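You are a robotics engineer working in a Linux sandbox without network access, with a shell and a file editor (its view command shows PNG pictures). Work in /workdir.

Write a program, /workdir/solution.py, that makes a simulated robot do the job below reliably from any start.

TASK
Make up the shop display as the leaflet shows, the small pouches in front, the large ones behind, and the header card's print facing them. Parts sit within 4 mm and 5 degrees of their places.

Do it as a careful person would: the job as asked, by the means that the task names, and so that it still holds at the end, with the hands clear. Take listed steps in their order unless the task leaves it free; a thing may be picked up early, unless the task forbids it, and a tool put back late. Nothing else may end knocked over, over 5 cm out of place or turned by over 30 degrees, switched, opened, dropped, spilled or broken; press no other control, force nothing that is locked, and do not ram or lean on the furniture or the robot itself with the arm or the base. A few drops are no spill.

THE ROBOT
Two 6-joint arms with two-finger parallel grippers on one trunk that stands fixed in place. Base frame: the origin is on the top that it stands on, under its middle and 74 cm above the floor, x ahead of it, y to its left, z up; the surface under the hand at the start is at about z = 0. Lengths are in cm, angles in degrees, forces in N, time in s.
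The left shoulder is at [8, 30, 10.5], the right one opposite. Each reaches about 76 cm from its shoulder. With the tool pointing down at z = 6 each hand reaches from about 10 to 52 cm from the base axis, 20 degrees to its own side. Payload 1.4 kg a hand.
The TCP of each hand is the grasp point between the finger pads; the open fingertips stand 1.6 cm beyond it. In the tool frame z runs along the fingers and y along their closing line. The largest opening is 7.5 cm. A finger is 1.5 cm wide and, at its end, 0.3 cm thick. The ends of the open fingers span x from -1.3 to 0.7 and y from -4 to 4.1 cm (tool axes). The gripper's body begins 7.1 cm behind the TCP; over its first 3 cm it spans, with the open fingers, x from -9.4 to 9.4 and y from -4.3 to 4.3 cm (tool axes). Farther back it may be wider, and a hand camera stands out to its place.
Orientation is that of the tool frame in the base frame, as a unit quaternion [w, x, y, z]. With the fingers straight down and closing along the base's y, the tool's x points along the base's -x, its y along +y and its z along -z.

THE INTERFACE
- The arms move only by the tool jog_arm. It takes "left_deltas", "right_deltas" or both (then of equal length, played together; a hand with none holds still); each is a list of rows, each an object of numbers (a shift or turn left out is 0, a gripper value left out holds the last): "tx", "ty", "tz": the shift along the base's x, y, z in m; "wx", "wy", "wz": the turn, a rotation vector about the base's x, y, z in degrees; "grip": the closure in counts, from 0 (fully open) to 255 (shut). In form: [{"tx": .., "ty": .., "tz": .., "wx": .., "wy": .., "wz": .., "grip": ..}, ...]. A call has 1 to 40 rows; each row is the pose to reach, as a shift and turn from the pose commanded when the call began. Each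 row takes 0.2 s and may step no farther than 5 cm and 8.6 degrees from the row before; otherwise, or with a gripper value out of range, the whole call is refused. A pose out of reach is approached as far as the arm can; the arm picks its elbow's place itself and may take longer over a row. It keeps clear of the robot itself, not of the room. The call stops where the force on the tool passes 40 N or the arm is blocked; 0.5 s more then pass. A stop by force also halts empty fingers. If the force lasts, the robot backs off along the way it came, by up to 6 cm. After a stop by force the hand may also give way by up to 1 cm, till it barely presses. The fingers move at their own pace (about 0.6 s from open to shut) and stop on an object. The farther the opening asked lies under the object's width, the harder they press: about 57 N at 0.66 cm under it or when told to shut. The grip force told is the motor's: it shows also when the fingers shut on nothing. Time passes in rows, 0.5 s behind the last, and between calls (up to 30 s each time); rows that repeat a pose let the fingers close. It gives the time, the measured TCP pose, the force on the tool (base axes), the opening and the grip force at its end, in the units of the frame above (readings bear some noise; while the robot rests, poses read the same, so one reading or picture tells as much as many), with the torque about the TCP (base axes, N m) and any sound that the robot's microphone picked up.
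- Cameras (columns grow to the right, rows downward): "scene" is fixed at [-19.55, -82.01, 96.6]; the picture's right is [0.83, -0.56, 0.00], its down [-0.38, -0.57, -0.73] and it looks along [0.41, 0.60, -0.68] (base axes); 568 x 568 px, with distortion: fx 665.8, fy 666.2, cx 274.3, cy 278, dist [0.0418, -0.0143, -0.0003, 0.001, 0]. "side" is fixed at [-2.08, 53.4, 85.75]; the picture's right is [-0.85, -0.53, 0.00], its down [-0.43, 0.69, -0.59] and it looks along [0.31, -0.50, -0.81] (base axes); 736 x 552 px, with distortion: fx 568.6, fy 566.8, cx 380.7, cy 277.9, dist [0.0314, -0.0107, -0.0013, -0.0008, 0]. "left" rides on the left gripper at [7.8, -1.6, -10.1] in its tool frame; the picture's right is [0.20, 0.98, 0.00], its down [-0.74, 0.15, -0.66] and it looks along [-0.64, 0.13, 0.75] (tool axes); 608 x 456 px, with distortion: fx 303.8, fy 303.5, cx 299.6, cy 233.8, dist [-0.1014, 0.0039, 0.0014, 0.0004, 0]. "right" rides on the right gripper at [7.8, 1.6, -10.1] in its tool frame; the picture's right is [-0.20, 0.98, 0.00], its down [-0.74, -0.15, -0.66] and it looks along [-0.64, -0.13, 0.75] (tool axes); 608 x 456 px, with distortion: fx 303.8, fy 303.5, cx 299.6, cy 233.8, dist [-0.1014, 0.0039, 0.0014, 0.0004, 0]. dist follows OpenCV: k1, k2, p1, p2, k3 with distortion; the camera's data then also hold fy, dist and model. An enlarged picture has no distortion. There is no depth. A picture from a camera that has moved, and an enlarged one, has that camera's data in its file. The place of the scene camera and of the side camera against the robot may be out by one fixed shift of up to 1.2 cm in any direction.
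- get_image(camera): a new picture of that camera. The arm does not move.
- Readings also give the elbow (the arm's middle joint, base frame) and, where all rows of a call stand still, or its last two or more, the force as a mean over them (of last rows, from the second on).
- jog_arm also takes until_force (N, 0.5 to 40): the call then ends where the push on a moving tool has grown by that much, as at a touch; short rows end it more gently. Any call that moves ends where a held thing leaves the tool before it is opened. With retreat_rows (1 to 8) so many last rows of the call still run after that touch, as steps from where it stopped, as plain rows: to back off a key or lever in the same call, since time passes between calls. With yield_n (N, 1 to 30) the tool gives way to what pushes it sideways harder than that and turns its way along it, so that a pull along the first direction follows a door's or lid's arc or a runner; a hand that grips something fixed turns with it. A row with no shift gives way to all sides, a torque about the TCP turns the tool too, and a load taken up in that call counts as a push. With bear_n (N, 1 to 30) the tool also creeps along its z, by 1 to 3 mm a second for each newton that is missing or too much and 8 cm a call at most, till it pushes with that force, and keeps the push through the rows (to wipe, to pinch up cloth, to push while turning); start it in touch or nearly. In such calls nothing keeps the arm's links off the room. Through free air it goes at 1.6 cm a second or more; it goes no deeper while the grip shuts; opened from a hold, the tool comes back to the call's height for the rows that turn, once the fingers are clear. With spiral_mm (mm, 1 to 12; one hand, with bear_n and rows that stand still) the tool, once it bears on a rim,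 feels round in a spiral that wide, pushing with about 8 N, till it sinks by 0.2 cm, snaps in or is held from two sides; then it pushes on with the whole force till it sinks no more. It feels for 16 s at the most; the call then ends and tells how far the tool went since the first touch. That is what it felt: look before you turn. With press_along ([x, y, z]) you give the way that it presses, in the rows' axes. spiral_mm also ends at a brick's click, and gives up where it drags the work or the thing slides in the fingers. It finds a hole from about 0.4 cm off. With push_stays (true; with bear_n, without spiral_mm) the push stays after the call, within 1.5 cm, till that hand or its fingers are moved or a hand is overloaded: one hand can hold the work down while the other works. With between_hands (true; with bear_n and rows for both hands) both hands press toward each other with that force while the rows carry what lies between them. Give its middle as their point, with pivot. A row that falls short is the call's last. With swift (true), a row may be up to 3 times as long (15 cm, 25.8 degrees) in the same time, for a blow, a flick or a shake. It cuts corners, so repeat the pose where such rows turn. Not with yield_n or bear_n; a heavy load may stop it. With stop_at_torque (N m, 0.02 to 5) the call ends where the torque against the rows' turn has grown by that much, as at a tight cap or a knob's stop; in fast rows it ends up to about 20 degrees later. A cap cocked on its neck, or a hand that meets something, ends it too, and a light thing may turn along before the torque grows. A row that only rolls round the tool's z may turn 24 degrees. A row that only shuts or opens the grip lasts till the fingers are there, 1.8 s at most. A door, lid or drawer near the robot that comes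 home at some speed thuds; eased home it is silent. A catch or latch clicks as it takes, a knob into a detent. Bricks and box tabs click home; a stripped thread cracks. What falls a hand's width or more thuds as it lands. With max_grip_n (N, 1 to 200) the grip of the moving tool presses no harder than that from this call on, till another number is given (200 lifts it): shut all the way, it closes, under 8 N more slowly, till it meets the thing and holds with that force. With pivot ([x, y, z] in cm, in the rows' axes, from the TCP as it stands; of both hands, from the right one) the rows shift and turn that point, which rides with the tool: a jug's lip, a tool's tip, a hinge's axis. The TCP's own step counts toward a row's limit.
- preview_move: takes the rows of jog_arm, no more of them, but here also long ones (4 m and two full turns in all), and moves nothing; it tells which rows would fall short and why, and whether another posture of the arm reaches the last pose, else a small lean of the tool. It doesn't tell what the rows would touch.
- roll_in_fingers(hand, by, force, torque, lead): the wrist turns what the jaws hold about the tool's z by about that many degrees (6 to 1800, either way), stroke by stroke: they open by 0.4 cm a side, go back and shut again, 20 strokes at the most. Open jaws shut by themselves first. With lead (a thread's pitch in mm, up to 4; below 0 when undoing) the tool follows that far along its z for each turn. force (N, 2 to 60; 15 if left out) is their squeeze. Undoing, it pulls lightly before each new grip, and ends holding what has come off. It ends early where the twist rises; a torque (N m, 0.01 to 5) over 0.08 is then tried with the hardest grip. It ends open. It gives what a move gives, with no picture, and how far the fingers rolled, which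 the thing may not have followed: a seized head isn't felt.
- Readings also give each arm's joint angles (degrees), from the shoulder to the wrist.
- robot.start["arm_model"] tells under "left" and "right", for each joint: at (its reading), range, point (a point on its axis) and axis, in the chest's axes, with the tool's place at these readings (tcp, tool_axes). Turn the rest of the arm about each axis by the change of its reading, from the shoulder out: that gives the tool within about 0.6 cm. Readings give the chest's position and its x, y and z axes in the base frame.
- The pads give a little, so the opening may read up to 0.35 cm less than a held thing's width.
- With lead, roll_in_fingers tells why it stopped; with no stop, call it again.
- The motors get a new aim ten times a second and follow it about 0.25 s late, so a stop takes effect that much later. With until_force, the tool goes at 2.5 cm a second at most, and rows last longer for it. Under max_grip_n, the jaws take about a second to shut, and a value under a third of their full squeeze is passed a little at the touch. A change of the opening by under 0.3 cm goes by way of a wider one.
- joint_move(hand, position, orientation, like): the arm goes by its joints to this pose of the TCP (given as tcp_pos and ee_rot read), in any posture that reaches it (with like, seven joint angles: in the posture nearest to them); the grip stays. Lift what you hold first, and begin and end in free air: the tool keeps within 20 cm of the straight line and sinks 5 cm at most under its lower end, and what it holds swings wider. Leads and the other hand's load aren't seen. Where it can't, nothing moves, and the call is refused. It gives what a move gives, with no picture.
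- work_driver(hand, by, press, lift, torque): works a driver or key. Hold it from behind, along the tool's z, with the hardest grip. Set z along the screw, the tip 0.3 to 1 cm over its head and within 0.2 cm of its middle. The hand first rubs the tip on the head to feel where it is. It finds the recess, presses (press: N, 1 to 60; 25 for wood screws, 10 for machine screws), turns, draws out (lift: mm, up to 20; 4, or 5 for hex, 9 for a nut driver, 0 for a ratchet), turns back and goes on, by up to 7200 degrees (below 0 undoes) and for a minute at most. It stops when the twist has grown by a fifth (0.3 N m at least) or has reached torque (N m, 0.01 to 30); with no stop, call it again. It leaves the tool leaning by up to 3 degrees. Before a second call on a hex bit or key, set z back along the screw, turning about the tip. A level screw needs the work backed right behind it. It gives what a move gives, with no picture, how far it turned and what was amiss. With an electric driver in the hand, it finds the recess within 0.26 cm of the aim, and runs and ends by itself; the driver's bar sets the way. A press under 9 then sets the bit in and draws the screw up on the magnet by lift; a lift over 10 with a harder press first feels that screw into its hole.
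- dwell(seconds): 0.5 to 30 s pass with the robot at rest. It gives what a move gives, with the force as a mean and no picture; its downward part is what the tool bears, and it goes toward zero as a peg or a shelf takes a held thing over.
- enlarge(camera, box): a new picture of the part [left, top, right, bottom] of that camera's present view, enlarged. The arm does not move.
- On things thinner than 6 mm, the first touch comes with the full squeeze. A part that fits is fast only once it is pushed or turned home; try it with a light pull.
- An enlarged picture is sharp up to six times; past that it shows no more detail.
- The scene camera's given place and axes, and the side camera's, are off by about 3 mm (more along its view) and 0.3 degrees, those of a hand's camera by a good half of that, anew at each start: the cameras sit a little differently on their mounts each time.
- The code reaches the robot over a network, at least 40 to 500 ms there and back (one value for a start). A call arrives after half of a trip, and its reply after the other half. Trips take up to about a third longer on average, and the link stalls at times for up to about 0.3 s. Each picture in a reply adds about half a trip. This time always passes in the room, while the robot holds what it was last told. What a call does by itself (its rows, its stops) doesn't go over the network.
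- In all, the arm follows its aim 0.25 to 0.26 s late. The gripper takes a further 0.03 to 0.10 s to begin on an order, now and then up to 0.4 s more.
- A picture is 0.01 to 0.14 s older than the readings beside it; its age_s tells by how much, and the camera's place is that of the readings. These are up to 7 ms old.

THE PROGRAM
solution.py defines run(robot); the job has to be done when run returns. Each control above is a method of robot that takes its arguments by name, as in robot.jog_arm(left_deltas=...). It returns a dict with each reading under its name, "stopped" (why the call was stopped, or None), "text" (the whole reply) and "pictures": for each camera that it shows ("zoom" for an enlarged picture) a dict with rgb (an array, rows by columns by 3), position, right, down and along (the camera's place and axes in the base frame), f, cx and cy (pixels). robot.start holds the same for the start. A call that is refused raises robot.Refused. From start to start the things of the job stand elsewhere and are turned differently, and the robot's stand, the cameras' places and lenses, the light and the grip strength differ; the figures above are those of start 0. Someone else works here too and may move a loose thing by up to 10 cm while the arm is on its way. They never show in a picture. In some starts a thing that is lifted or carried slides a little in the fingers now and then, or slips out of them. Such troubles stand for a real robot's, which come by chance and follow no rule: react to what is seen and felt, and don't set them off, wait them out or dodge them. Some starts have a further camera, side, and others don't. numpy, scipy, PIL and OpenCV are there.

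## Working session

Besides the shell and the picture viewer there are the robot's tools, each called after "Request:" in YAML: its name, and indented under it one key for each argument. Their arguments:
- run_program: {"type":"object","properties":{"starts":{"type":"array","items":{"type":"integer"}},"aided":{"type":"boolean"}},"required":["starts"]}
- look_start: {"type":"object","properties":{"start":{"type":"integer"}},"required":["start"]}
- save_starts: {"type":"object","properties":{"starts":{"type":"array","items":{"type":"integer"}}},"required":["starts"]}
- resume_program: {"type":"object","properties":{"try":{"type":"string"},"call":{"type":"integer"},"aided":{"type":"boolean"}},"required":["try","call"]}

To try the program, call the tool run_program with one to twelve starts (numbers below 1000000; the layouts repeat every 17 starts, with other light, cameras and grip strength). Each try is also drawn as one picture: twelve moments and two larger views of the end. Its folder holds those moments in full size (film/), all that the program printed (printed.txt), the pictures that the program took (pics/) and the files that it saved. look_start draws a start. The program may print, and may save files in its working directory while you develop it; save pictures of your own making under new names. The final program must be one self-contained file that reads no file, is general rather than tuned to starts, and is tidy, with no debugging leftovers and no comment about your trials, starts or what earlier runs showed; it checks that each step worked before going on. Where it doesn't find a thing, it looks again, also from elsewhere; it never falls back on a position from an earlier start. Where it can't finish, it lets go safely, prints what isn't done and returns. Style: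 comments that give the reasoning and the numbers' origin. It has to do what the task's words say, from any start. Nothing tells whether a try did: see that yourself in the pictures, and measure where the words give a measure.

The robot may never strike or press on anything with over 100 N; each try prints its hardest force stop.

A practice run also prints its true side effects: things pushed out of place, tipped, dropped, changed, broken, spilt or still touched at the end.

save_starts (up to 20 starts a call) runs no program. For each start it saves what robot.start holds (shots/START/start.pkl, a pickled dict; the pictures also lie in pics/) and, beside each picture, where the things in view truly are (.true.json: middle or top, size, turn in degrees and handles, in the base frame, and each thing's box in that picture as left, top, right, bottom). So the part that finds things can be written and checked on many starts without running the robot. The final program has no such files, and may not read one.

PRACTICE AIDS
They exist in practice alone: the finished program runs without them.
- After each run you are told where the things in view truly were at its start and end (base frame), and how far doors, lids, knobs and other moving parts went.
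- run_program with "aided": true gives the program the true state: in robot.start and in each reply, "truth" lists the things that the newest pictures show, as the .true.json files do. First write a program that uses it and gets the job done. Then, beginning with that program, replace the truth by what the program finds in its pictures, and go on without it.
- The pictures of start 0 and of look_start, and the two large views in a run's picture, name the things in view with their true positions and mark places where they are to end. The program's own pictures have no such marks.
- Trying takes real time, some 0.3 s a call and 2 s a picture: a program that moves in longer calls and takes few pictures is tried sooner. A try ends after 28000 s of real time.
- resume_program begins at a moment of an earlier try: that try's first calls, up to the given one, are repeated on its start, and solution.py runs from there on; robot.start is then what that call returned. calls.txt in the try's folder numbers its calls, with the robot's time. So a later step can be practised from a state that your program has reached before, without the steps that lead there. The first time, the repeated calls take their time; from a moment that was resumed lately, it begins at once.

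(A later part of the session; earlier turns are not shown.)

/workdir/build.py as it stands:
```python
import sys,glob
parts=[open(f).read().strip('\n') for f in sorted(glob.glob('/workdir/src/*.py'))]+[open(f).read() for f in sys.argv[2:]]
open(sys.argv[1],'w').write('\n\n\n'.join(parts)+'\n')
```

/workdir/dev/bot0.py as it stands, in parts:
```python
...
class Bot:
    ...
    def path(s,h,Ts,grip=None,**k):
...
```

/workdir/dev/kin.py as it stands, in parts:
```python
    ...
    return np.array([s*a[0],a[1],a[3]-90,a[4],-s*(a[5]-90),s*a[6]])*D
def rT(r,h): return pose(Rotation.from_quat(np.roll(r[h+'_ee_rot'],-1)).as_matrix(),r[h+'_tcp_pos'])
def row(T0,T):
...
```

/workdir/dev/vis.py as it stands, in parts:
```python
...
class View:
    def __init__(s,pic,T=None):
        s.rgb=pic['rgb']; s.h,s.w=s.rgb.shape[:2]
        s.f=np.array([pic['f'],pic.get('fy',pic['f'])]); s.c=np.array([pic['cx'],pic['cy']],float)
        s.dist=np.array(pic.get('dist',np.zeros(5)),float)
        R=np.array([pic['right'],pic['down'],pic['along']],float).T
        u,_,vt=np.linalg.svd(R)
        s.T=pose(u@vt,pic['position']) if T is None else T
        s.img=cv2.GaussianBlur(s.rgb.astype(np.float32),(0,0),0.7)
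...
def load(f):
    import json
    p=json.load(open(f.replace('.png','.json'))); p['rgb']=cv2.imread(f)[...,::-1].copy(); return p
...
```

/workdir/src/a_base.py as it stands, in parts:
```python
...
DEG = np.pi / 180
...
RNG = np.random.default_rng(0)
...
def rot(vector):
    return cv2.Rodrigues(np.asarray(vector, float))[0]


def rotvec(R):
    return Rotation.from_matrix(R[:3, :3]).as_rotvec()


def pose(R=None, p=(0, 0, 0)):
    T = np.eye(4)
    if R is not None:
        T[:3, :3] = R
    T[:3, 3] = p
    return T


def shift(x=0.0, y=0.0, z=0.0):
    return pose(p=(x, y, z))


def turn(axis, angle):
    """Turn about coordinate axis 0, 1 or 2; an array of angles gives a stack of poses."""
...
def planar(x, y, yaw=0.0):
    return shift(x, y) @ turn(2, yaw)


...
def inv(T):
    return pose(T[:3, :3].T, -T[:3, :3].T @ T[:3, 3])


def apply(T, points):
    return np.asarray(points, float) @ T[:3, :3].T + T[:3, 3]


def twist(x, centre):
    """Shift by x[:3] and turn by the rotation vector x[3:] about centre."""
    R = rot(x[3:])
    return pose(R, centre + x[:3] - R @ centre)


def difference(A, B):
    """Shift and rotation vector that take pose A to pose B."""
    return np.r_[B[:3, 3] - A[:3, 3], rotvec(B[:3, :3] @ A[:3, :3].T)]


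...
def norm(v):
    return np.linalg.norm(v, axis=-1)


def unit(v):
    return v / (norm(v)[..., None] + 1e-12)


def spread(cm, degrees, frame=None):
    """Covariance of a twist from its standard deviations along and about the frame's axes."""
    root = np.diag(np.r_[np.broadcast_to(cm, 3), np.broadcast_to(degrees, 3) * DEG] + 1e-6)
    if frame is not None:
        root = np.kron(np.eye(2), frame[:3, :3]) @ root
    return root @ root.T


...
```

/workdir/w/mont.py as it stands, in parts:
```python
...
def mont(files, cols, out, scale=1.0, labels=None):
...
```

View /workdir/w/a.png

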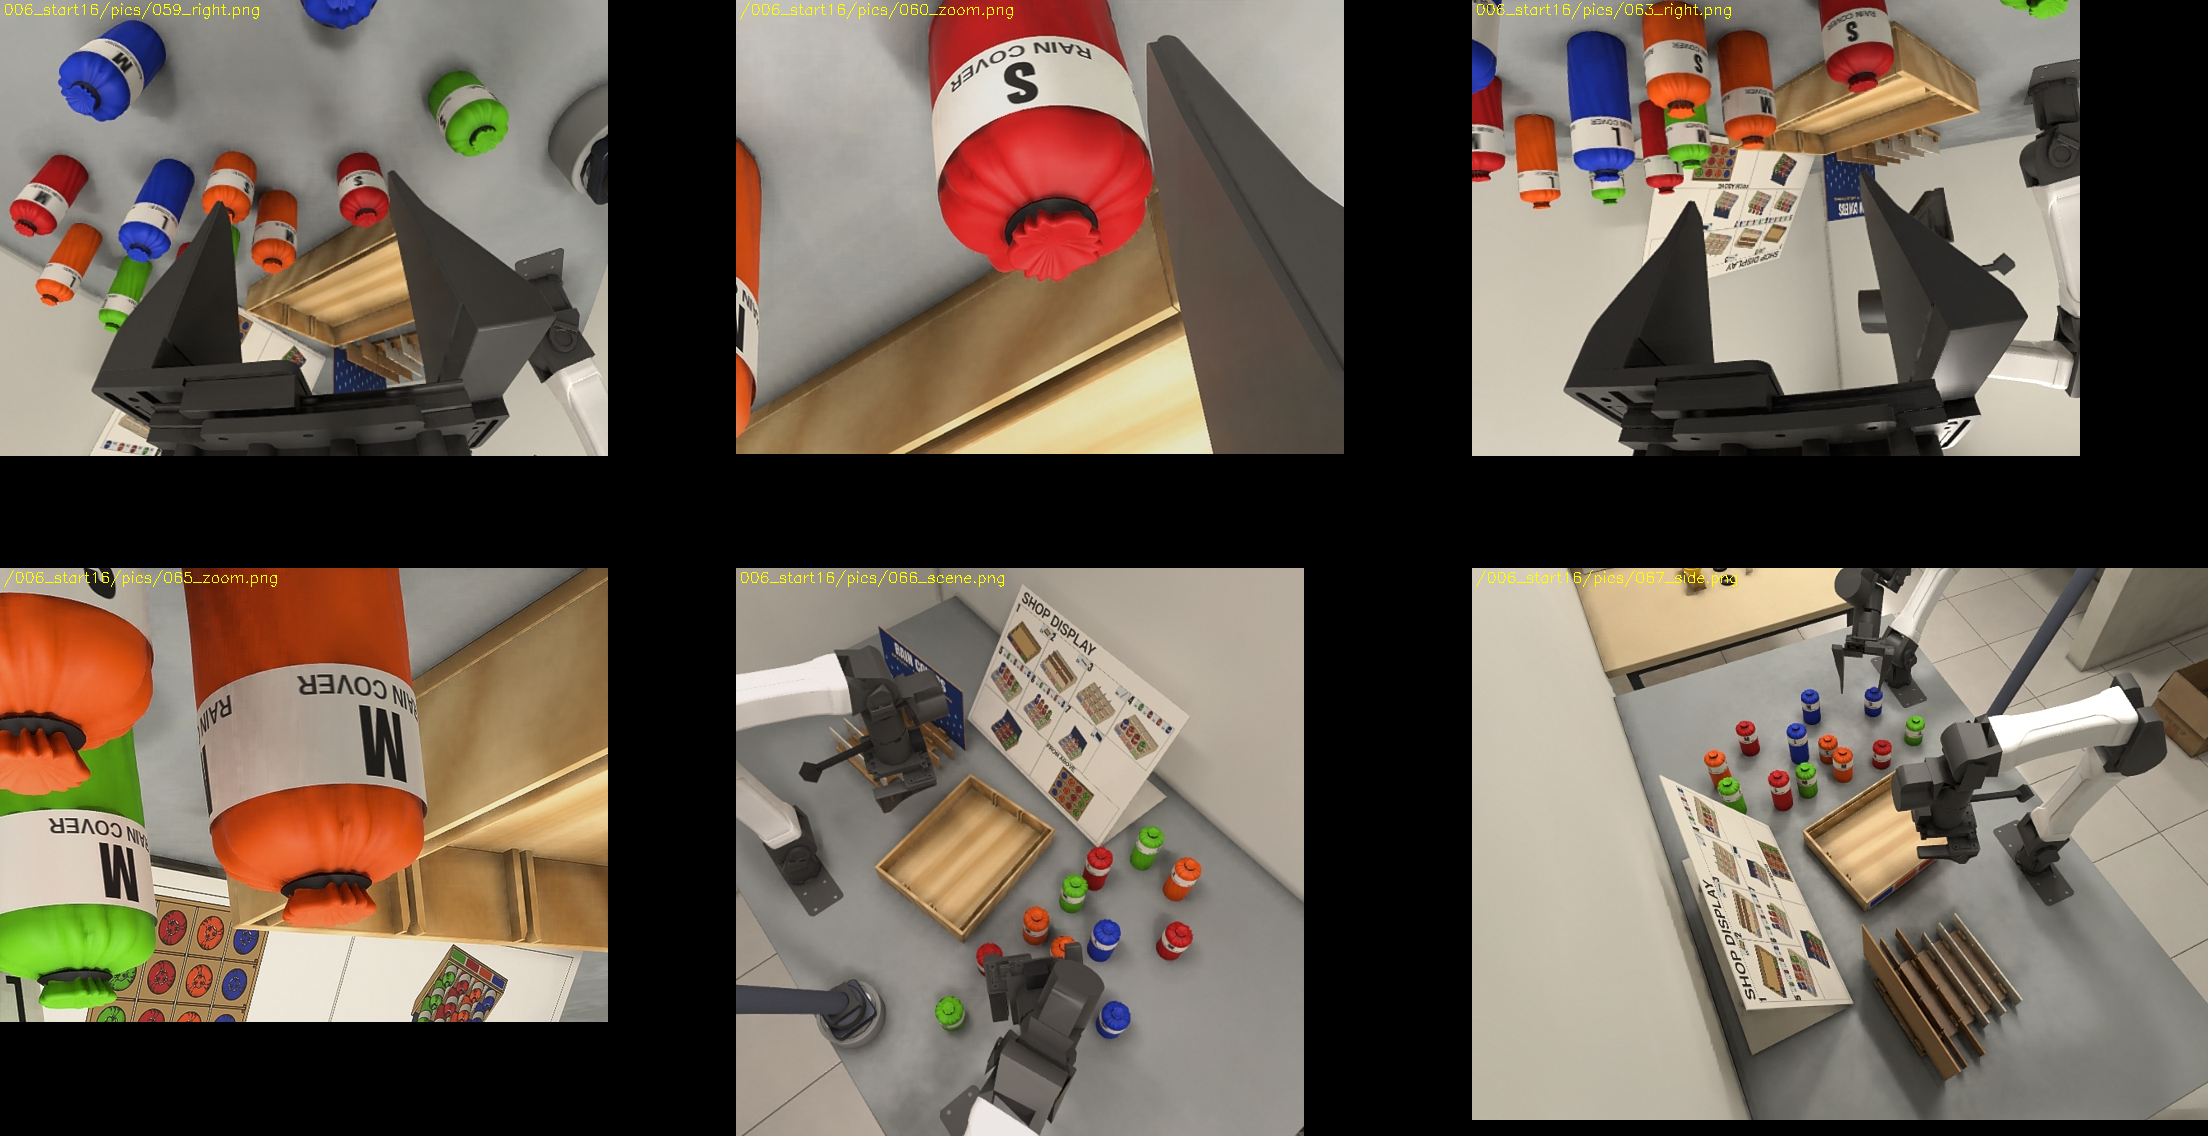

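```bash
cd /workdir; cat > src/b_models.py <<'E'
# ------------------------------------------------------------------- models of the things

TABLE, WOOD, WHITE, NAVY, BLUE, ORANGE, RED, GREEN, UNKNOWN = range(9)
# How each surface differs from the grey table: log brightness, warmth, greenness (see tones).
LOOK = np.array([[0, 0, 0], [0, 0.27, 0.01], [0.3, 0.05, 0], [-0.7, -0.4, -0.05], [-0.4, -0.5, -0.14],
                 [-0.1, 0.52, -0.1], [-0.45, 0.55, -0.29], [-0.2, 0.14, 0.33], [0, 0, 0]])


def prism(outline, axis, low, high, material=WOOD):
    """A convex outline (in the other two axes, in their order) drawn out along an axis, as
    eight bounding planes, a material and its edges."""
    n, flat = len(outline), [a for a in range(3) if a != axis]
    corners = np.zeros((2, n, 3))
    corners[:, :, flat] = outline
    corners[0, :, axis], corners[1, :, axis] = sorted((low, high))
    following = np.roll(corners, -1, 1)
    planes = np.tile([0.0, 0.0, 0.0, 1e3], (8, 1))
    normals = unit(np.cross(following[0] - corners[0], np.eye(3)[axis]))
    normals *= np.sign(((corners[0] - corners[0].mean(0)) * normals).sum(1))[:, None]
    planes[:n] = np.c_[normals, (normals * corners[0]).sum(1)]
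    planes[n, [axis, 3]], planes[n + 1, [axis, 3]] = (-1, -min(low, high)), (1, max(low, high))
    edges = np.concatenate([np.stack([corners, following], 2).reshape(-1, 2, 3), corners.swapaxes(0, 1)])
    return planes, material, edges


def block(x, y, z, material=WOOD):
    return prism([(x[0], y[0]), (x[1], y[0]), (x[1], y[1]), (x[0], y[1])], 2, *z, material)


class Solid:
    """A thing made of prisms. If its front is given, that is the material of its -y faces."""

    def __init__(self, parts, front=None):
        self.planes = np.array([part[0] for part in parts], np.float32)
        self.materials = np.array([part[1] for part in parts])
        self.edges = np.concatenate([part[2] for part in parts])
        self.low, self.high = self.edges.min((0, 1)), self.edges.max((0, 1))
        self.front = front

    def lines(self, eye):
        return self.edges

    def cast(self, eye, rays):
        """Distance (inf for a miss), material and normal where the rays first meet it."""
        normals = self.planes[..., :3].swapaxes(0, 1)
        slope = (normals.reshape(-1, 3) @ rays.T.astype(np.float32)).reshape(8, -1, len(rays))
        slope[np.abs(slope) < 1e-7] = 1e-7
        t = (self.planes[..., 3].T - normals @ eye.astype(np.float32))[..., None] / slope
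        enter, leave = np.where(slope < 0, t, -1e9), np.where(slope > 0, t, 1e9).min(0)
        first = enter.max(0)
        first = np.where((first < leave) & (first > 0), first, np.inf)
        part, ray = first.argmin(0), np.arange(len(rays))
        normal, material = normals[enter[:, part, ray].argmax(0), part], self.materials[part]
        if self.front is not None:
            material = np.where(normal[:, 1] < -0.9, self.front, material)
        return first[part, ray], material, normal


class Round:
    """A thing of stacked cones round z; the profile lists (z, radius, material from there up)."""

    def __init__(self, profile):
        self.z, self.r, self.materials = (np.array(column) for column in zip(*profile))
        self.slope = np.diff(self.r) / np.diff(self.z)
        self.low = np.array([-self.r.max(), -self.r.max(), self.z[0]])
        self.high = np.array([self.r.max(), self.r.max(), self.z[-1]])

    def lines(self, eye):
        """Its rings, and the two outlines of each cone as seen from the eye."""
        def at(i, angle):
            return np.stack(np.broadcast_arrays(self.r[i] * np.cos(angle), self.r[i] * np.sin(angle), self.z[i]), -1)

        rings = at(np.arange(len(self.z))[:, None], np.linspace(0, 2 * np.pi, 37))
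        cone = np.arange(len(self.slope))
        cosine = (self.r[:-1] + self.slope * (eye[2] - self.z[:-1])) / np.hypot(eye[0], eye[1])
        cone = cone[np.abs(cosine) < 1]
        angles = np.arctan2(eye[1], eye[0]) + np.arccos(cosine[cone]) * np.array([[-1], [1]])
        return np.concatenate([np.stack([rings[:, :-1], rings[:, 1:]], 2).reshape(-1, 2, 3),
                               np.stack([at(cone, angles), at(cone + 1, angles)], 2).reshape(-1, 2, 3)])

    def cast(self, eye, rays):
        k, r = self.slope[:, None], (self.r[:-1] + self.slope * (eye[2] - self.z[:-1]))[:, None]
        a = (rays[:, :2] ** 2).sum(1) - (k * rays[:, 2]) ** 2
        b = rays[:, :2] @ eye[:2] - r * k * rays[:, 2]
        with np.errstate(invalid="ignore", divide="ignore"):
            t = (-b - np.sqrt(b * b - a * (eye[:2] @ eye[:2] - r * r))) / a
            z = eye[2] + t * rays[:, 2]
            t = np.where((z >= self.z[:-1, None]) & (z <= self.z[1:, None]) & (t > 0), t, np.inf)
        # Shading is too uneven on cloth to be foretold, so no normal is given.
        return t.min(0), self.materials[t.argmin(0)], np.zeros_like(rays)


# Sizes below were measured in close-up pictures.
# Tray frame: origin under its middle, x along it, +y toward the header's slot.
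TRAY_X, TRAY_Y, TRAY_HEIGHT, WALL, FLOOR = 13.4, 10.45, 4.4, 0.6, 0.6
GUIDE_Y, CROSS_X, SLOT_Y = (-3.517, 2.817), (-6.4, 0.0, 6.4), 9.65
ROW_Y, COLUMN_X = (-6.7, -0.35, 6.0), (-9.6, -3.2, 3.2, 9.6)
CARD, DIVIDER_HEIGHT = 0.3, 3.8
# Rack frame: origin under its middle, x along the cards, +y toward the header card.
RACK_FLOOR, RACK_PITCH = 0.8, 3.6
POUCH_RADIUS, POUCH_HEIGHTS = 2.2, (7.2, 9.0, 10.8)
COLOURS = {BLUE: "blue", ORANGE: "orange", RED: "red", GREEN: "green"}
LEAFLET_HALF, LEAFLET_LENGTH, LEAFLET_LEAN, LEAFLET_FOOT = 21.0, 30.3, 30 * DEG, 20.5


def make_tray():
    def lip(back, face, bottom):
        """Cross-section of a rib or wall with a lead-in chamfer on its face."""
        return [(back, bottom), (face, bottom), (face, TRAY_HEIGHT - 0.45),
                (face - np.sign(face - back) * 0.23, TRAY_HEIGHT), (back, TRAY_HEIGHT)]

    x, y, z = TRAY_X - WALL, TRAY_Y - WALL, (0, TRAY_HEIGHT)
    parts = [block((-x, x), (-TRAY_Y, -y), z), block((-x, x), (-y, y), (0, FLOOR)),
             prism(lip(TRAY_Y, y, 0), 0, -x, x), prism(lip(SLOT_Y - 0.5, SLOT_Y - 0.2, FLOOR), 0, -x, x)]
    for end in (-1, 1):
        parts.append(block((end * x, end * TRAY_X), (-TRAY_Y, TRAY_Y), z))
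        parts += [prism(lip(guide + side * 0.6, guide + side * 0.2, FLOOR), 0, end * x, end * (x - 0.6))
                  for guide in GUIDE_Y for side in (-1, 1)]
    return Solid(parts)


def make_divider(half, slots, slots_up, material):
    """Card frame: origin in the middle of the lower edge, x along it, z up."""
    top, root, mouth = DIVIDER_HEIGHT, DIVIDER_HEIGHT - 1.95, DIVIDER_HEIGHT - 0.44
    outlines, ends = [[(-half, 0), (half, 0), (half, root), (-half, root)]], [-half, *slots, half]
    for a, b in zip(ends, ends[1:]):
        left = [(a, top), (a, root)] if a == -half else [(a + 0.4, top), (a + 0.19, mouth), (a + 0.19, root)]
        right = [(b, root), (b, top)] if b == half else [(b - 0.19, root), (b - 0.19, mouth), (b - 0.4, top)]
        outlines.append(left + right)
    return Solid([prism([(x, z if slots_up else top - z) for x, z in outline], 1, -CARD / 2, CARD / 2, material)
                  for outline in outlines])


def make_rack():
    parts = [block((-7.4, 7.4), (-10.2, 10.2), (0, RACK_FLOOR))]
    for y, end, side in itertools.product((np.arange(6) - 2.5) * RACK_PITCH, (-1, 1), (-1, 1)):
        parts.append(block((end * 4.7, end * 6.8), (y + side * 0.2, y + side * 0.8), (RACK_FLOOR, 2.28)))
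    return Solid(parts)


def make_pouch(height, colour, band=(3.9, 1.7), dome=((1.35, 2.1), (0.95, 1.7), (0.65, 0.85)), foot=(0.3, 1.9), r=POUCH_RADIUS):
    """Pouch frame: origin in the middle of its foot, z up."""
    return Round([(0, 0, colour), (0.01, foot[1], colour), (foot[0], r - 0.03, colour),
                  (height - band[0], r, WHITE), (height - band[1], r, colour)]
                 + [(height - below, radius, colour) for below, radius in dome]
                 + [(height - 0.1, 0.9, colour), (height, 0, colour)])


def make_leaflet():
    """Leaflet frame: origin under the middle of its lower edge, x away from the reader."""
    x, z = LEAFLET_LENGTH * np.sin(LEAFLET_LEAN), LEAFLET_LENGTH * np.cos(LEAFLET_LEAN)
    return Solid([prism([(-0.3, 0.1), (0.1, 0), (x + 0.1, z), (x - 0.3, z + 0.1)], 1, -LEAFLET_HALF, LEAFLET_HALF, WHITE)])


TRAY, RACK, LEAFLET = make_tray(), make_rack(), make_leaflet()
LONG = make_divider(12.7, CROSS_X, True, WOOD)
SHORT = make_divider(9.4, (-3.167, 3.167), False, WHITE)
HEADER = Solid([block((-12.6, 12.6), (-CARD / 2, CARD / 2), (0, 16.5))], front=NAVY)
# The cards as they stand in the rack; the tall header leans back by 3 degrees.
RACKED = [(card, shift(0, (i - 2.5) * RACK_PITCH, RACK_FLOOR) @ turn(0, -3 * DEG * (card is HEADER)))
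          for i, card in enumerate([SHORT] * 3 + [LONG] * 2 + [HEADER])]


def cast(things, eye, rays):
    """Distance, material and normal of what each ray meets first among (solid, pose) pairs."""
    distance, material = np.full(len(rays), np.inf), np.full(len(rays), TABLE)
    normal = np.zeros_like(rays)
    for solid, T in things:
        origin, local = apply(inv(T), eye), rays @ T[:3, :3] + 1e-9
        t = (np.stack([solid.low - 0.01, solid.high + 0.01]) - origin)[:, None] / local
        near = np.flatnonzero(t.min(0).max(1) < np.minimum(t.max(0).min(1), distance))
        if len(near):
            t, m, n = solid.cast(origin, local[near])
            nearer = t < distance[near]
            hit = near[nearer]
            distance[hit], material[hit], normal[hit] = t[nearer], m[nearer], n[nearer] @ T[:3, :3].T
    return distance, material, normal


def moved(M, things):
    return [(solid, M @ T) for solid, T in things]
E
cat > src/c_vision.py <<'E'
# ------------------------------------------------------------- fitting models to pictures

TONE_WEIGHT = np.array([1.0, 2.0, 2.0])


def tones(rgb):
    """Log brightness, warmth and greenness; the 30 keeps dark grain from reading as colour."""
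    total = rgb.sum(-1) + 30
    red, green, blue = rgb[..., 0], rgb[..., 1], rgb[..., 2]
    return np.stack([np.log(total), (red - blue) / total, (green - (red + blue) / 2) / total], -1)


def picture_pose(picture):
    u, _, vt = np.linalg.svd(np.array([picture["right"], picture["down"], picture["along"]], float).T)
    return pose(u @ vt, picture["position"])


class View:
    """A picture, its camera's pose T, and the pixels that the robot itself covers."""

    def __init__(self, picture, T=None):
        self.rgb = picture["rgb"]
        self.height, self.width = self.rgb.shape[:2]
        self.focal = np.array([picture["f"], picture.get("fy", picture["f"])], float)
        self.centre = np.array([picture["cx"], picture["cy"]], float)
        self.dist = np.array(picture.get("dist", np.zeros(5)), float)
        self.T = picture_pose(picture) if T is None else T
        self.smooth = cv2.GaussianBlur(self.rgb.astype(np.float32), (0, 0), 0.7)
        self.covered = np.zeros((self.height, self.width), np.uint8)

    @property
    def eye(self):
        return self.T[:3, 3]

    def project(self, points):
        """Pixels and depths."""
        Q = (points - self.eye) @ self.T[:3, :3]
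        x, y = Q[..., 0] / np.maximum(Q[..., 2], 0.5), Q[..., 1] / np.maximum(Q[..., 2], 0.5)
        k1, k2, p1, p2, _ = self.dist
        r2 = np.minimum(x * x + y * y, 2.5)
        gain = 1 + k1 * r2 + k2 * r2 * r2
        bent = np.stack([x * gain + 2 * p1 * x * y + p2 * (r2 + 2 * x * x),
                         y * gain + 2 * p2 * x * y + p1 * (r2 + 2 * y * y)], -1)
        return bent * self.focal + self.centre, Q[..., 2]

    def rays(self, pixels):
        xy = cv2.undistortPoints(((pixels - self.centre) / self.focal).reshape(-1, 1, 2), np.eye(3), self.dist)
        return unit(np.c_[xy[:, 0], np.ones(len(xy))] @ self.T[:3, :3].T)

    def lookup(self, image, pixels):
        column = np.clip(np.rint(pixels[..., 0]), 0, self.width - 1).astype(int)
        return image[np.clip(np.rint(pixels[..., 1]), 0, self.height - 1).astype(int), column]

    def shows(self, points, border=4):
        """The points' pixels, and whether they are in the picture and not covered."""
        pixels, depth = self.project(points)
        inside = (pixels > border).all(-1) & (pixels < np.array([self.width, self.height]) - 1 - border).all(-1)
        return pixels, inside & (depth > 2) & (self.lookup(self.covered, pixels) == 0)

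    def cover_spheres(self, centres, radii):
        around = np.linspace(0, 2 * np.pi, 12, endpoint=False)[:, None]
        for centre, radius in zip(centres, radii):
            sight = unit(centre - self.eye)
            a = unit(np.cross(sight, self.T[:3, 1]))
            self.cover_hull(centre + radius * (np.cos(around) * a + np.sin(around) * np.cross(sight, a)))

    def cover_hull(self, points):
        pixels, depth = self.project(points)
        if depth.min() > 1:
            cv2.fillConvexPoly(self.covered, cv2.convexHull(np.rint(pixels).astype(np.int32)), 1)

    def cover_gripper(self, tool, opening, pad=0.2):
        """The camera's own fingers and body, as convex pieces with a margin for the mount."""
        # Finger sections: z, x from, x to, thickness.
        sections = [(1.6, -0.65, 0.65, 0.27), (-1.3, -3.0, 0.7, 0.65), (-6.8, -8.5, 0.7, 2.7), (-8.5, -10, 0.7, 2.7)]
        for side, pair in itertools.product((-1, 1), zip(sections, sections[1:])):
            self.cover_hull(apply(tool, [(x, side * (opening / 2 + y), z + pad) for z, a, b, thick in pair
                                         for x in (a - pad, b + pad) for y in (-pad, thick + pad)]))
        self.cover_hull(apply(tool, list(itertools.product((-6, 1), (-4.6, 4.6), (-6.2, -10.5)))))


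class Edges:
    """Points along the visible edges of some things, each with the direction across it in the
    picture and the change of tone that is expected in that direction."""

    def __init__(self, view, targets, others=(), gap=5):
        lines = np.concatenate([apply(T, solid.lines(apply(inv(T), view.eye))) for solid, T in targets])
        along = lines[:, 1] - lines[:, 0]
        ends = view.project(lines)[0]
        length = np.minimum(norm(ends[:, 1] - ends[:, 0]), norm(along) * view.focal[0] / 6)
        count = np.minimum(length / gap + (np.arange(len(lines)) * 0.618) % 1, 300).astype(int)
        line = np.repeat(np.arange(len(lines)), count)
        share = (np.arange(len(line)) - np.repeat(np.cumsum(count) - count, count) + 0.5) / count[line]
        points = lines[line, 0] + along[line] * share[:, None]
        keep = np.unique(np.rint(points / 0.03).astype(int) @ (1, 1 << 16, 1 << 32), return_index=True)[1]
        keep = keep[view.shows(points[keep])[1]]
        points, along = points[keep], unit(along[line[keep]])

        # An edge shows where the rays just to either side of it meet different surfaces.
        reach, sight = norm(points - view.eye), unit(points - view.eye)
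        across = unit(np.cross(sight, along))
        (near_a, mat_a, normal_a), (near_b, mat_b, normal_b) = (
            cast([*targets, *others], view.eye, unit(points + side * 0.012 * across - view.eye)) for side in (-1, 1))
        change = LOOK[mat_b] - LOOK[mat_a]
        # Faces that look up are lighter; wood is lighter or darker than the table by the light.
        change[:, 0] += 0.45 * (normal_b[:, 2] - normal_a[:, 2]) - 0.2 * (norm(normal_b) - norm(normal_a))
        change[(mat_a != mat_b) & ((mat_a == WOOD) | (mat_b == WOOD)) & (mat_a != WHITE) & (mat_b != WHITE)
               & (mat_a != NAVY) & (mat_b != NAVY), 0] = 0
        change *= TONE_WEIGHT
        with np.errstate(invalid="ignore"):
            # A hollow corner only darkens softly, so it can't be placed.
            hollow = ((np.abs(near_a - near_b) < 0.35) & (mat_a == mat_b)
                      & (((normal_b - normal_a) * across).sum(1) < 0))
        keep = ((np.abs(np.minimum(near_a, near_b) - reach) < 0.35) & ~hollow & (norm(change) > 0.15)
                & (mat_a != UNKNOWN) & (mat_b != UNKNOWN))
        self.view, self.points, self.change = view, points[keep], unit(change[keep])
        self.line, self.share = line[keep if False else slice(0)], None
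        self.pixels = view.project(self.points)[0]
        self.along = unit(view.project(self.points + 0.02 * along[keep])[0] - self.pixels)
        sideways = view.project(self.points + 0.02 * across[keep])[0] - self.pixels
        self.across = unit(sideways - (sideways * self.along).sum(1)[:, None] * self.along)

    def __len__(self):
        return len(self.points)

    def move(self, M):
        self.points = apply(M, self.points)
        self.pixels = self.view.project(self.points)[0]

    def jacobian(self, centre):
        """Pixels across each edge for a unit of each part of a twist about centre."""
        return np.stack([((self.view.project(apply(twist(x, centre), self.points))[0] - self.pixels)
                          * self.across).sum(1) * 1e3 for x in 1e-3 * np.eye(6)], 1)

    def profiles(self, reach, rows=slice(None)):
        """Offsets across the edges in half pixels, and at each the change of tone in the expected
        direction and the plain contrast."""
        offsets, rgb = np.arange(-reach - 1, reach + 1.01, 0.5), 0
        for aside in (-1.5, 0, 1.5):
            at = ((self.pixels[rows] + aside * self.along[rows])[:, None]
                  + self.across[rows, None] * offsets[:, None]).astype(np.float32)
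            rgb = rgb + cv2.remap(self.view.smooth, at, None, cv2.INTER_LINEAR, borderMode=cv2.BORDER_REPLICATE) / 3
        tone = tones(rgb) * TONE_WEIGHT
        strength = ((tone[:, 4:] - tone[:, :-4]) * self.change[rows, None]).sum(2)
        strength *= self.view.lookup(self.view.covered, at[:, 2:-2]) == 0
        return offsets[2:-2], strength.astype(np.float32), norm(rgb[:, 3:-1] - rgb[:, 1:-3])

    def match(self, reach):
        """Offset of the best fitting edge in the picture within reach, and whether there is one."""
        offsets, strength, contrast = self.profiles(reach)
        peak = (strength >= cv2.dilate(strength, np.ones((1, 5)))) & (strength > 0.035)
        peak[:, [0, 1, -2, -1]] = False
        score = peak * np.minimum(strength, 0.2) * np.exp(-0.5 * (offsets / (0.6 * reach)) ** 2)
        row, k = np.arange(len(self)), np.clip(score.argmax(1), 3, len(offsets) - 4)
        k += contrast[row[:, None], k[:, None] + np.arange(-2, 3)].argmax(1) - 2
        a, b, c = (contrast[row, k + i] for i in (-1, 0, 1))
        return offsets[k] + 0.5 * np.clip((a - c) / np.minimum(2 * (a - 2 * b + c), -1e-6), -0.5, 0.5), score.max(1) > 0


def rough_twist(edge_sets, centre, covariance):
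    """Search the prior for the twist that lays the most edge points on edges of the pictures:
    random tries, then ever finer ones round the best."""
    root = np.linalg.cholesky(covariance)
    rows = slice(None, None, 1 + sum(map(len, edge_sets)) // 350)
    J = np.concatenate([edges.jacobian(centre)[rows] @ root for edges in edge_sets]).astype(np.float32)
    scatter = np.percentile(norm(J), 70)
    reach = int(np.clip(3 * scatter, 6, 120))
    strength = np.concatenate([edges.profiles(reach, rows)[1] for edges in edge_sets])
    peak = (strength > 0.042) & (strength >= cv2.dilate(strength, np.ones((1, 5))))
    index, width = np.arange(peak.shape[1]), peak.shape[1]
    before = index - np.maximum.accumulate(np.where(peak, index, -999), 1)
    after = np.minimum.accumulate(np.where(peak, index, 999)[:, ::-1], 1)[:, ::-1] - index
    to_peak = np.minimum(before, after) / 2
    tries, step, tolerance = np.vstack([np.zeros(6), RNG.normal(size=(4000, 6))]), 0.5, max(scatter / 4, 1.2)
    while True:
        table = np.exp(-0.5 * (to_peak / tolerance) ** 2)
        table -= table.mean(1, keepdims=True)
        table[:, [0, -1]] = 0
        column = np.clip(2 * (tries.astype(np.float32) @ J.T + reach) + 0.5, 0, width - 1).astype(int)
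        score = table.ravel()[column + np.arange(len(J)) * width].mean(1) - 0.002 * (tries ** 2).sum(1)
        best = tries[np.argsort(-score)[:60]]
        if tolerance <= 1.2 and step < 0.1:
            return root @ best[0]
        tolerance, step = max(tolerance * 0.75, 1.2), step * 0.72
        shape = np.linalg.cholesky(np.linalg.inv(2 * J.T @ J / len(J) / tolerance ** 2 + np.eye(6) / max(step, 0.15) ** 2))
        tries = np.vstack([best, np.repeat(best, 25, 0) + RNG.normal(size=(1500, 6)) @ shape.T])


class Fit:
    """The rigid move M of the targets that lays their edges on those in the views, given a prior
    covariance about centre. count edge points agree to a pixel; share is their part of all."""

    def __init__(self, views, targets, others, centre, covariance, search=True):
        def sample(x):
            sets = [Edges(view, moved(twist(x, centre), targets), others) for view in views]
            return [edges for edges in sets if len(edges) > 3]

        self.M, self.centre, self.information = np.eye(4), centre, np.zeros((6, 6))
        self.covariance, self.count, self.share, self.expected = covariance, 0, 0.0, 0
        x, prior = np.zeros(6), np.linalg.inv(covariance)
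        edge_sets = sample(x)
        if search and edge_sets:
            x = rough_twist(edge_sets, centre, covariance)
            edge_sets = sample(x)
        for reach in (6, 5, 4, 3, 3):
            if reach == 4:
                edge_sets = sample(x)
            if not edge_sets:
                return
            offsets, found = (np.concatenate(part) for part in zip(*[edges.match(reach) for edges in edge_sets]))
            J = np.concatenate([edges.jacobian(centre + x[:3]) for edges in edge_sets])
            dx = np.zeros(6)
            for _ in range(6):
                # Neighbouring points err alike, so each counts as if it were good to 3 pixels.
                weight = found / (1 + ((offsets - J @ dx) / (0.25 * reach)) ** 2) ** 2 / 9
                information = J.T @ (J * weight[:, None])
                dx = np.linalg.solve(information + prior, J.T @ (weight * offsets) - prior @ x)
            for edges in edge_sets:
                edges.move(twist(dx, centre + x[:3]))
            x = np.r_[x[:3] + dx[:3], rotvec(rot(dx[3:]) @ rot(x[3:]))]
        self.x, self.M, self.information = x, twist(x, centre), information
        self.covariance = np.linalg.inv(information + prior)
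        self.expected, self.count = len(found), int((found & (np.abs(offsets - J @ dx) < 1)).sum())
        self.share = self.count / self.expected
E
sed -i '/keep if False/d' src/c_vision.py
cat > dev/lib.py <<'E'
import os
os.environ['OMP_NUM_THREADS']='1'; os.environ['OPENBLAS_NUM_THREADS']='1'
import glob,pickle,json,time,sys
sys.path.insert(0,'/workdir')
for f in sorted(glob.glob('/workdir/src/*.py')): exec(compile(open(f).read(),f,'exec'))
from w.mont import mont
np.set_printoptions(precision=3,suppress=True,linewidth=200)
def loadpic(f):
    p=json.load(open(f.replace('.png','.json'))); p['rgb']=cv2.imread(f)[...,::-1].copy(); return p
def rT(r,h): return pose(Rotation.from_quat(np.roll(r[h+'_ee_rot'],-1)).as_matrix(),r[h+'_tcp_pos'])
def draw(view,targets,others=(),k=1):
    im=view.rgb[...,::-1].copy(); im[view.covered>0]=im[view.covered>0]*.7+(70,0,0)
    im=cv2.resize(im,None,fx=k,fy=k,interpolation=cv2.INTER_CUBIC); e=Edges(view,targets,others) if len(targets) else ()
    if len(e):
        r,ok=e.match(3)
        for p,a,b in zip(e.pixels,r,ok):
            cv2.circle(im,tuple(np.rint(((p+.5)*k-.5)*8).astype(int)),7,(0,255,0) if b and abs(a)<1 else (255,0,255),-1,cv2.LINE_AA,3)
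    return im
def tpose(t): return planar(*t['centre'][:2],t['yaw']*DEG)
def true_things(tr):
    tray=tpose(tr[0]); rack=tpose(tr[3])@shift(0,1.8,0); col={v:k for k,v in COLOURS.items()}
    return tray,rack,[(make_pouch(t['size'][2],col[t['name'].split()[1]]),planar(*t['centre'][:2])) for t in tr[7:]]
E
cat > dev/c1.py <<'E'
exec(open('/workdir/dev/lib.py').read())
out={}
for s in (0,4,8):
    log=pickle.load(open(f'runs/010_start{s}/log.pkl','rb')); tray,rack,pouches=true_things(log[-1]['truth']); ims=[]; t=time.time()
    for i,e in enumerate(log):
        if 'pic' not in e: continue
        h=e['args']['camera']; v=View(e['pic']); T=rT(e['r'] if 'left_tcp_pos' in e['r'] else log[i-1]['r'],h); v.cover_gripper(T,7.5)
        f=Fit([v],[(TRAY,tray)],pouches+moved(rack,RACKED),T[:3,3],spread(.7,2.5))
        v.T=inv(f.M)@v.T; ims.append(draw(v,[(TRAY,tray)],pouches+moved(rack,RACKED)))
        out.setdefault((s,h),[]).append(dict(q=e['q'],T=T,true=inv(f.M)@T,info=f.information,share=f.share,count=f.count,cmd=e['cmd'][h]))
        if s==0:
            d=difference(T,inv(f.M)@T); print(h[0],np.round(e['q']/DEG),d[:3],d[3:]/DEG,T[:3,:3].T@d[3:]/DEG,f.count,round(f.share,2))
    print(time.time()-t)
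    if s==0: mont(ims[::6],3,'w/a.png')
pickle.dump(out,open('w/cal.pkl','wb'))
E
python dev/c1.py
```

```text
l [-54.  -5.   4.  62.   5.  52.] [-0.376 -1.277  0.05 ] [-2.462 -1.427 -1.793] [-1.632 -2.682  1.207] 246 0.85
l [ -57.   -3.   24.   46.   26. -108.] [-0.585 -0.293 -0.303] [-1.292 -0.846 -1.376] [1.686 1.111 0.447] 383 0.75
l [-71. -26.  46.  23.  25.  61.] [-0.854 -1.242  0.208] [-1.3   -1.318 -1.675] [-1.666 -1.643  0.869] 216 0.82
l [-31. -11.  35.  29. -39. -44.] [-0.262 -0.439 -0.056] [-1.6   -3.869 -1.368] [ 1.861 -1.418  3.731] 368 0.83
l [-77.  -5.   4.  51.  -0. -24.] [-0.692 -1.032  0.153] [-2.217 -1.037 -1.872] [ 1.718 -1.854  1.762] 232 0.87
l [ -54.  -17.   39.   21.    4. -102.] [-0.784 -0.379  0.001] [-1.062 -2.242 -2.011] [2.121 1.137 2.099] 325 0.84
l [-57. -28.  42.  53.  22. -83.] [-0.56  -0.573 -0.068] [-1.352 -0.713 -1.339] [1.919 0.412 0.527] 311 0.83
l [-60.  -5.  13.  50.   5.  48.] [-0.39  -1.302  0.088] [-2.081 -1.21  -1.813] [-1.221 -2.428  1.302] 306 0.87
l [-65.   8.  20.  54.  39.  88.] [-0.566 -1.176 -0.671] [-0.817  1.389 -0.397] [-0.166 -1.652  0.027] 390 0.71
l [-34. -20.  28.  61. -37.  63.] [-0.076 -1.032  0.564] [-2.624 -2.877 -1.324] [-1.742 -2.042  3.116] 199 0.76
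l [-35. -13.  30.  45. -39.  -1.] [-0.022 -0.902  0.104] [-1.982 -3.521 -1.103] [ 0.256 -2.424  3.406] 470 0.75
l [-46. -13.  20.  44.  -3. -97.] [-0.552 -0.339 -0.069] [-1.406 -2.387 -1.634] [2.491 0.723 1.902] 385 0.82
l [-36. -26.  43.  29. -17. -94.] [-0.622 -0.226  0.029] [-1.039 -3.186 -1.608] [2.456 0.572 2.731] 462 0.89
l [-66. -14.  33.  29.  29. -11.] [-0.335 -0.933  0.147] [-0.926 -1.368 -1.628] [ 0.809 -1.974  0.91 ] 505 0.8
l [ -55.  -35.   28.   73.   10. -105.] [-0.906 -0.734 -0.083] [-1.785 -1.324 -1.786] [2.219 1.28  1.252] 272 0.8
l [-48.  14.  -5.  70.   5. 109.] [-0.756 -1.521 -0.438] [-2.11  -1.076 -1.509] [-2.563 -0.069  1.146] 428 0.72
l [-30. -40.  51.  37. -22. 104.] [-0.452 -1.044  1.027] [-1.185 -3.096 -1.95 ] [-2.526 -0.296  2.885] 324 0.78
l [-44.  13.   1.  62.  21.  63.] [-0.116 -1.118 -0.445] [-1.814 -1.042 -1.338] [-1.615 -1.85   0.373] 453 0.79
l [-52. -45.  47.  45. -17.  29.] [-0.509 -1.315  0.602] [-2.037 -2.794 -1.652] [-0.904 -2.524  2.738] 255 0.76
l [ -70.  -32.   45.   67.   10. -104.] [-1.052 -0.549 -0.373] [-2.129 -0.17  -1.673] [2.028 1.361 1.183] 153 0.85
l [-61.   7.  10.  60.  20.  30.] [-0.396 -1.195 -0.477] [-1.899 -0.186 -1.541] [-0.105 -2.356  0.673] 367 0.67
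l [-36. -30.  42.  30.  -2.  12.] [-0.182 -0.848  0.74 ] [-0.726 -3.314 -1.713] [-0.273 -3.063  2.234] 339 0.72
l [-45. -31.  34.  38.  -3.  93.] [-0.489 -1.275  0.807] [-1.384 -1.877 -1.901] [-2.287 -1.065  1.638] 313 0.84
l [-28. -31.  46.  48. -11. -96.] [-0.568 -0.356  0.076] [-1.286 -3.005 -1.625] [2.828 0.789 2.168] 347 0.77
l [-82.  10.  13.  76.  37.  41.] [-0.918 -1.327 -0.8  ] [-1.081  2.088  0.066] [ 1.128 -2.047 -0.264] 365 0.62
l [-90.  -3.  -1.  78.   8.   6.] [-1.192 -0.724 -0.219] [-2.894  0.96  -2.145] [ 1.118 -3.279  1.379] 175 0.85
r [ 47. -55.  42.  66. -25.  40.] [-0.017 -0.827 -0.766] [-2.885  0.418 -1.528] [ 3.184  0.279 -0.785] 199 0.66
r [13. -5. 11. 69. 29. 28.] [-0.138 -0.146 -0.41 ] [-2.538  2.559 -1.063] [3.013 1.157 1.925] 240 0.73
r [ 63. -26.  44.  25. -24.  53.] [ 0.661 -0.633 -0.922] [-5.915  0.803 -1.069] [ 5.155  1.201 -2.96 ] 217 0.68
r [22. 10. -6. 59. 33. 67.] [ 0.381 -0.211 -1.013] [-3.021  2.292 -1.246] [ 3.318 -1.08   1.939] 342 0.88
r [ 84. -25.  27.  51. -22.  -6.] [ 1.298 -1.133 -1.172] [-4.203 -0.684 -1.234] [ 1.185  4.082 -1.262] 283 0.76
r [25. 11. -8. 77. 17. 40.] [ 0.362 -0.424 -0.672] [-3.206  2.073 -0.783] [3.542 0.908 1.35 ] 281 0.87
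r [  77.    1.   36.   31.  -39. -109.] [-0.023 -1.14  -0.94 ] [-4.361 -0.649 -0.911] [-3.755  0.665 -2.393] 309 0.78
r [ 42. -33.  33.  64.  12. 102.] [ 0.89  -0.791 -1.271] [-3.769  1.633 -1.238] [ 3.081 -2.742  1.181] 308 0.89
r [  1.   3.   1.  76.  23. -13.] [-0.139 -0.01  -0.167] [-1.253  3.244 -0.931] [0.718 2.964 1.914] 257 0.81
r [ 56. -43.  28.  59. -26.  11.] [ 0.309 -0.708 -0.925] [-3.658  0.445 -1.774] [ 2.955  2.447 -1.417] 207 0.68
r [ 44.  25. -24.  77.  10.  86.] [ 0.682 -0.979 -1.055] [-3.573  1.126 -0.698] [ 3.299 -1.696  0.873] 458 0.79
r [ 74.  19.   2.  47. -28.  52.] [ 1.187 -1.611 -0.855] [-3.926 -0.205 -1.084] [ 3.769  0.86  -1.297] 316 0.65
r [ 83.  40. -47.  78. -21.  37.] [ 0.592 -1.398 -0.029] [-4.097 -0.213 -0.749] [ 3.109  2.596 -0.993] 226 0.64
r [35. -2. 23. 43. 25. 49.] [ 0.599 -0.663 -1.081] [-3.691  2.169 -0.9  ] [3.968 0.776 1.669] 283 0.75
r [ 89.  -4.  24.  42. -24.  26.] [ 1.314 -1.246 -1.102] [-4.323 -1.348 -1.144] [ 3.371  2.882 -1.465] 240 0.73
r [ 25. -39.  26.  62.  -6.   7.] [-0.064 -0.456 -0.852] [-2.145  2.257 -1.202] [ 1.878  2.757 -0.083] 226 0.7
r [ 66.  21. -30.  73. -19.  31.] [ 0.965 -1.042 -1.178] [-4.009 -0.099 -0.981] [ 3.471  1.956 -1.078] 353 0.85
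r [ 37.  24. -10.  68.  31.  98.] [ 0.691 -0.756 -1.126] [-3.665  1.845 -0.663] [ 2.682 -2.263  2.228] 497 0.85
r [ 37. -15.  20.  36.  -3. -66.] [-0.089 -0.502  0.201] [0.704 3.109 0.362] [-2.703 -0.831  1.514] 138 0.39
r [ 65.   9.  -2.  63.  -7. -24.] [ 0.888 -1.189 -0.876] [-4.23   0.004 -1.143] [0.291 4.372 0.006] 289 0.67
r [ 19. -11.  30.  66.  39.  97.] [ 0.395 -0.453 -0.8  ] [-2.87   1.341 -0.698] [ 1.12  -2.477  1.769] 191 0.73
r [ 49. -36.  31.  62. -27.  19.] [ 0.042 -0.836 -0.768] [-3.335  0.8   -1.45 ] [ 2.939  2.036 -1.042] 218 0.72
r [ 42.  33. -31.  73.  21.  98.] [ 0.673 -0.9   -1.229] [-3.674  1.244 -0.834] [ 2.728 -2.459  1.5  ] 394 0.86
r [ 92. -16.  35.  38. -33.  12.] [ 1.428 -1.303 -1.052] [-4.327 -1.555 -1.329] [ 2.698  3.376 -2.059] 311 0.75
r [ 18. -17.  34.  46.  34.  99.] [ 0.557 -0.283 -1.289] [-2.522  2.814 -1.056] [ 2.41  -2.257  2.12 ] 278 0.89
r [ 41.  -2.  14.  60.  29. -26.] [ 0.616 -0.999 -0.629] [-4.29   2.153 -0.991] [0.201 4.219 2.484] 358 0.81
16.13954734802246
8.265637397766113
7.374807119369507
```

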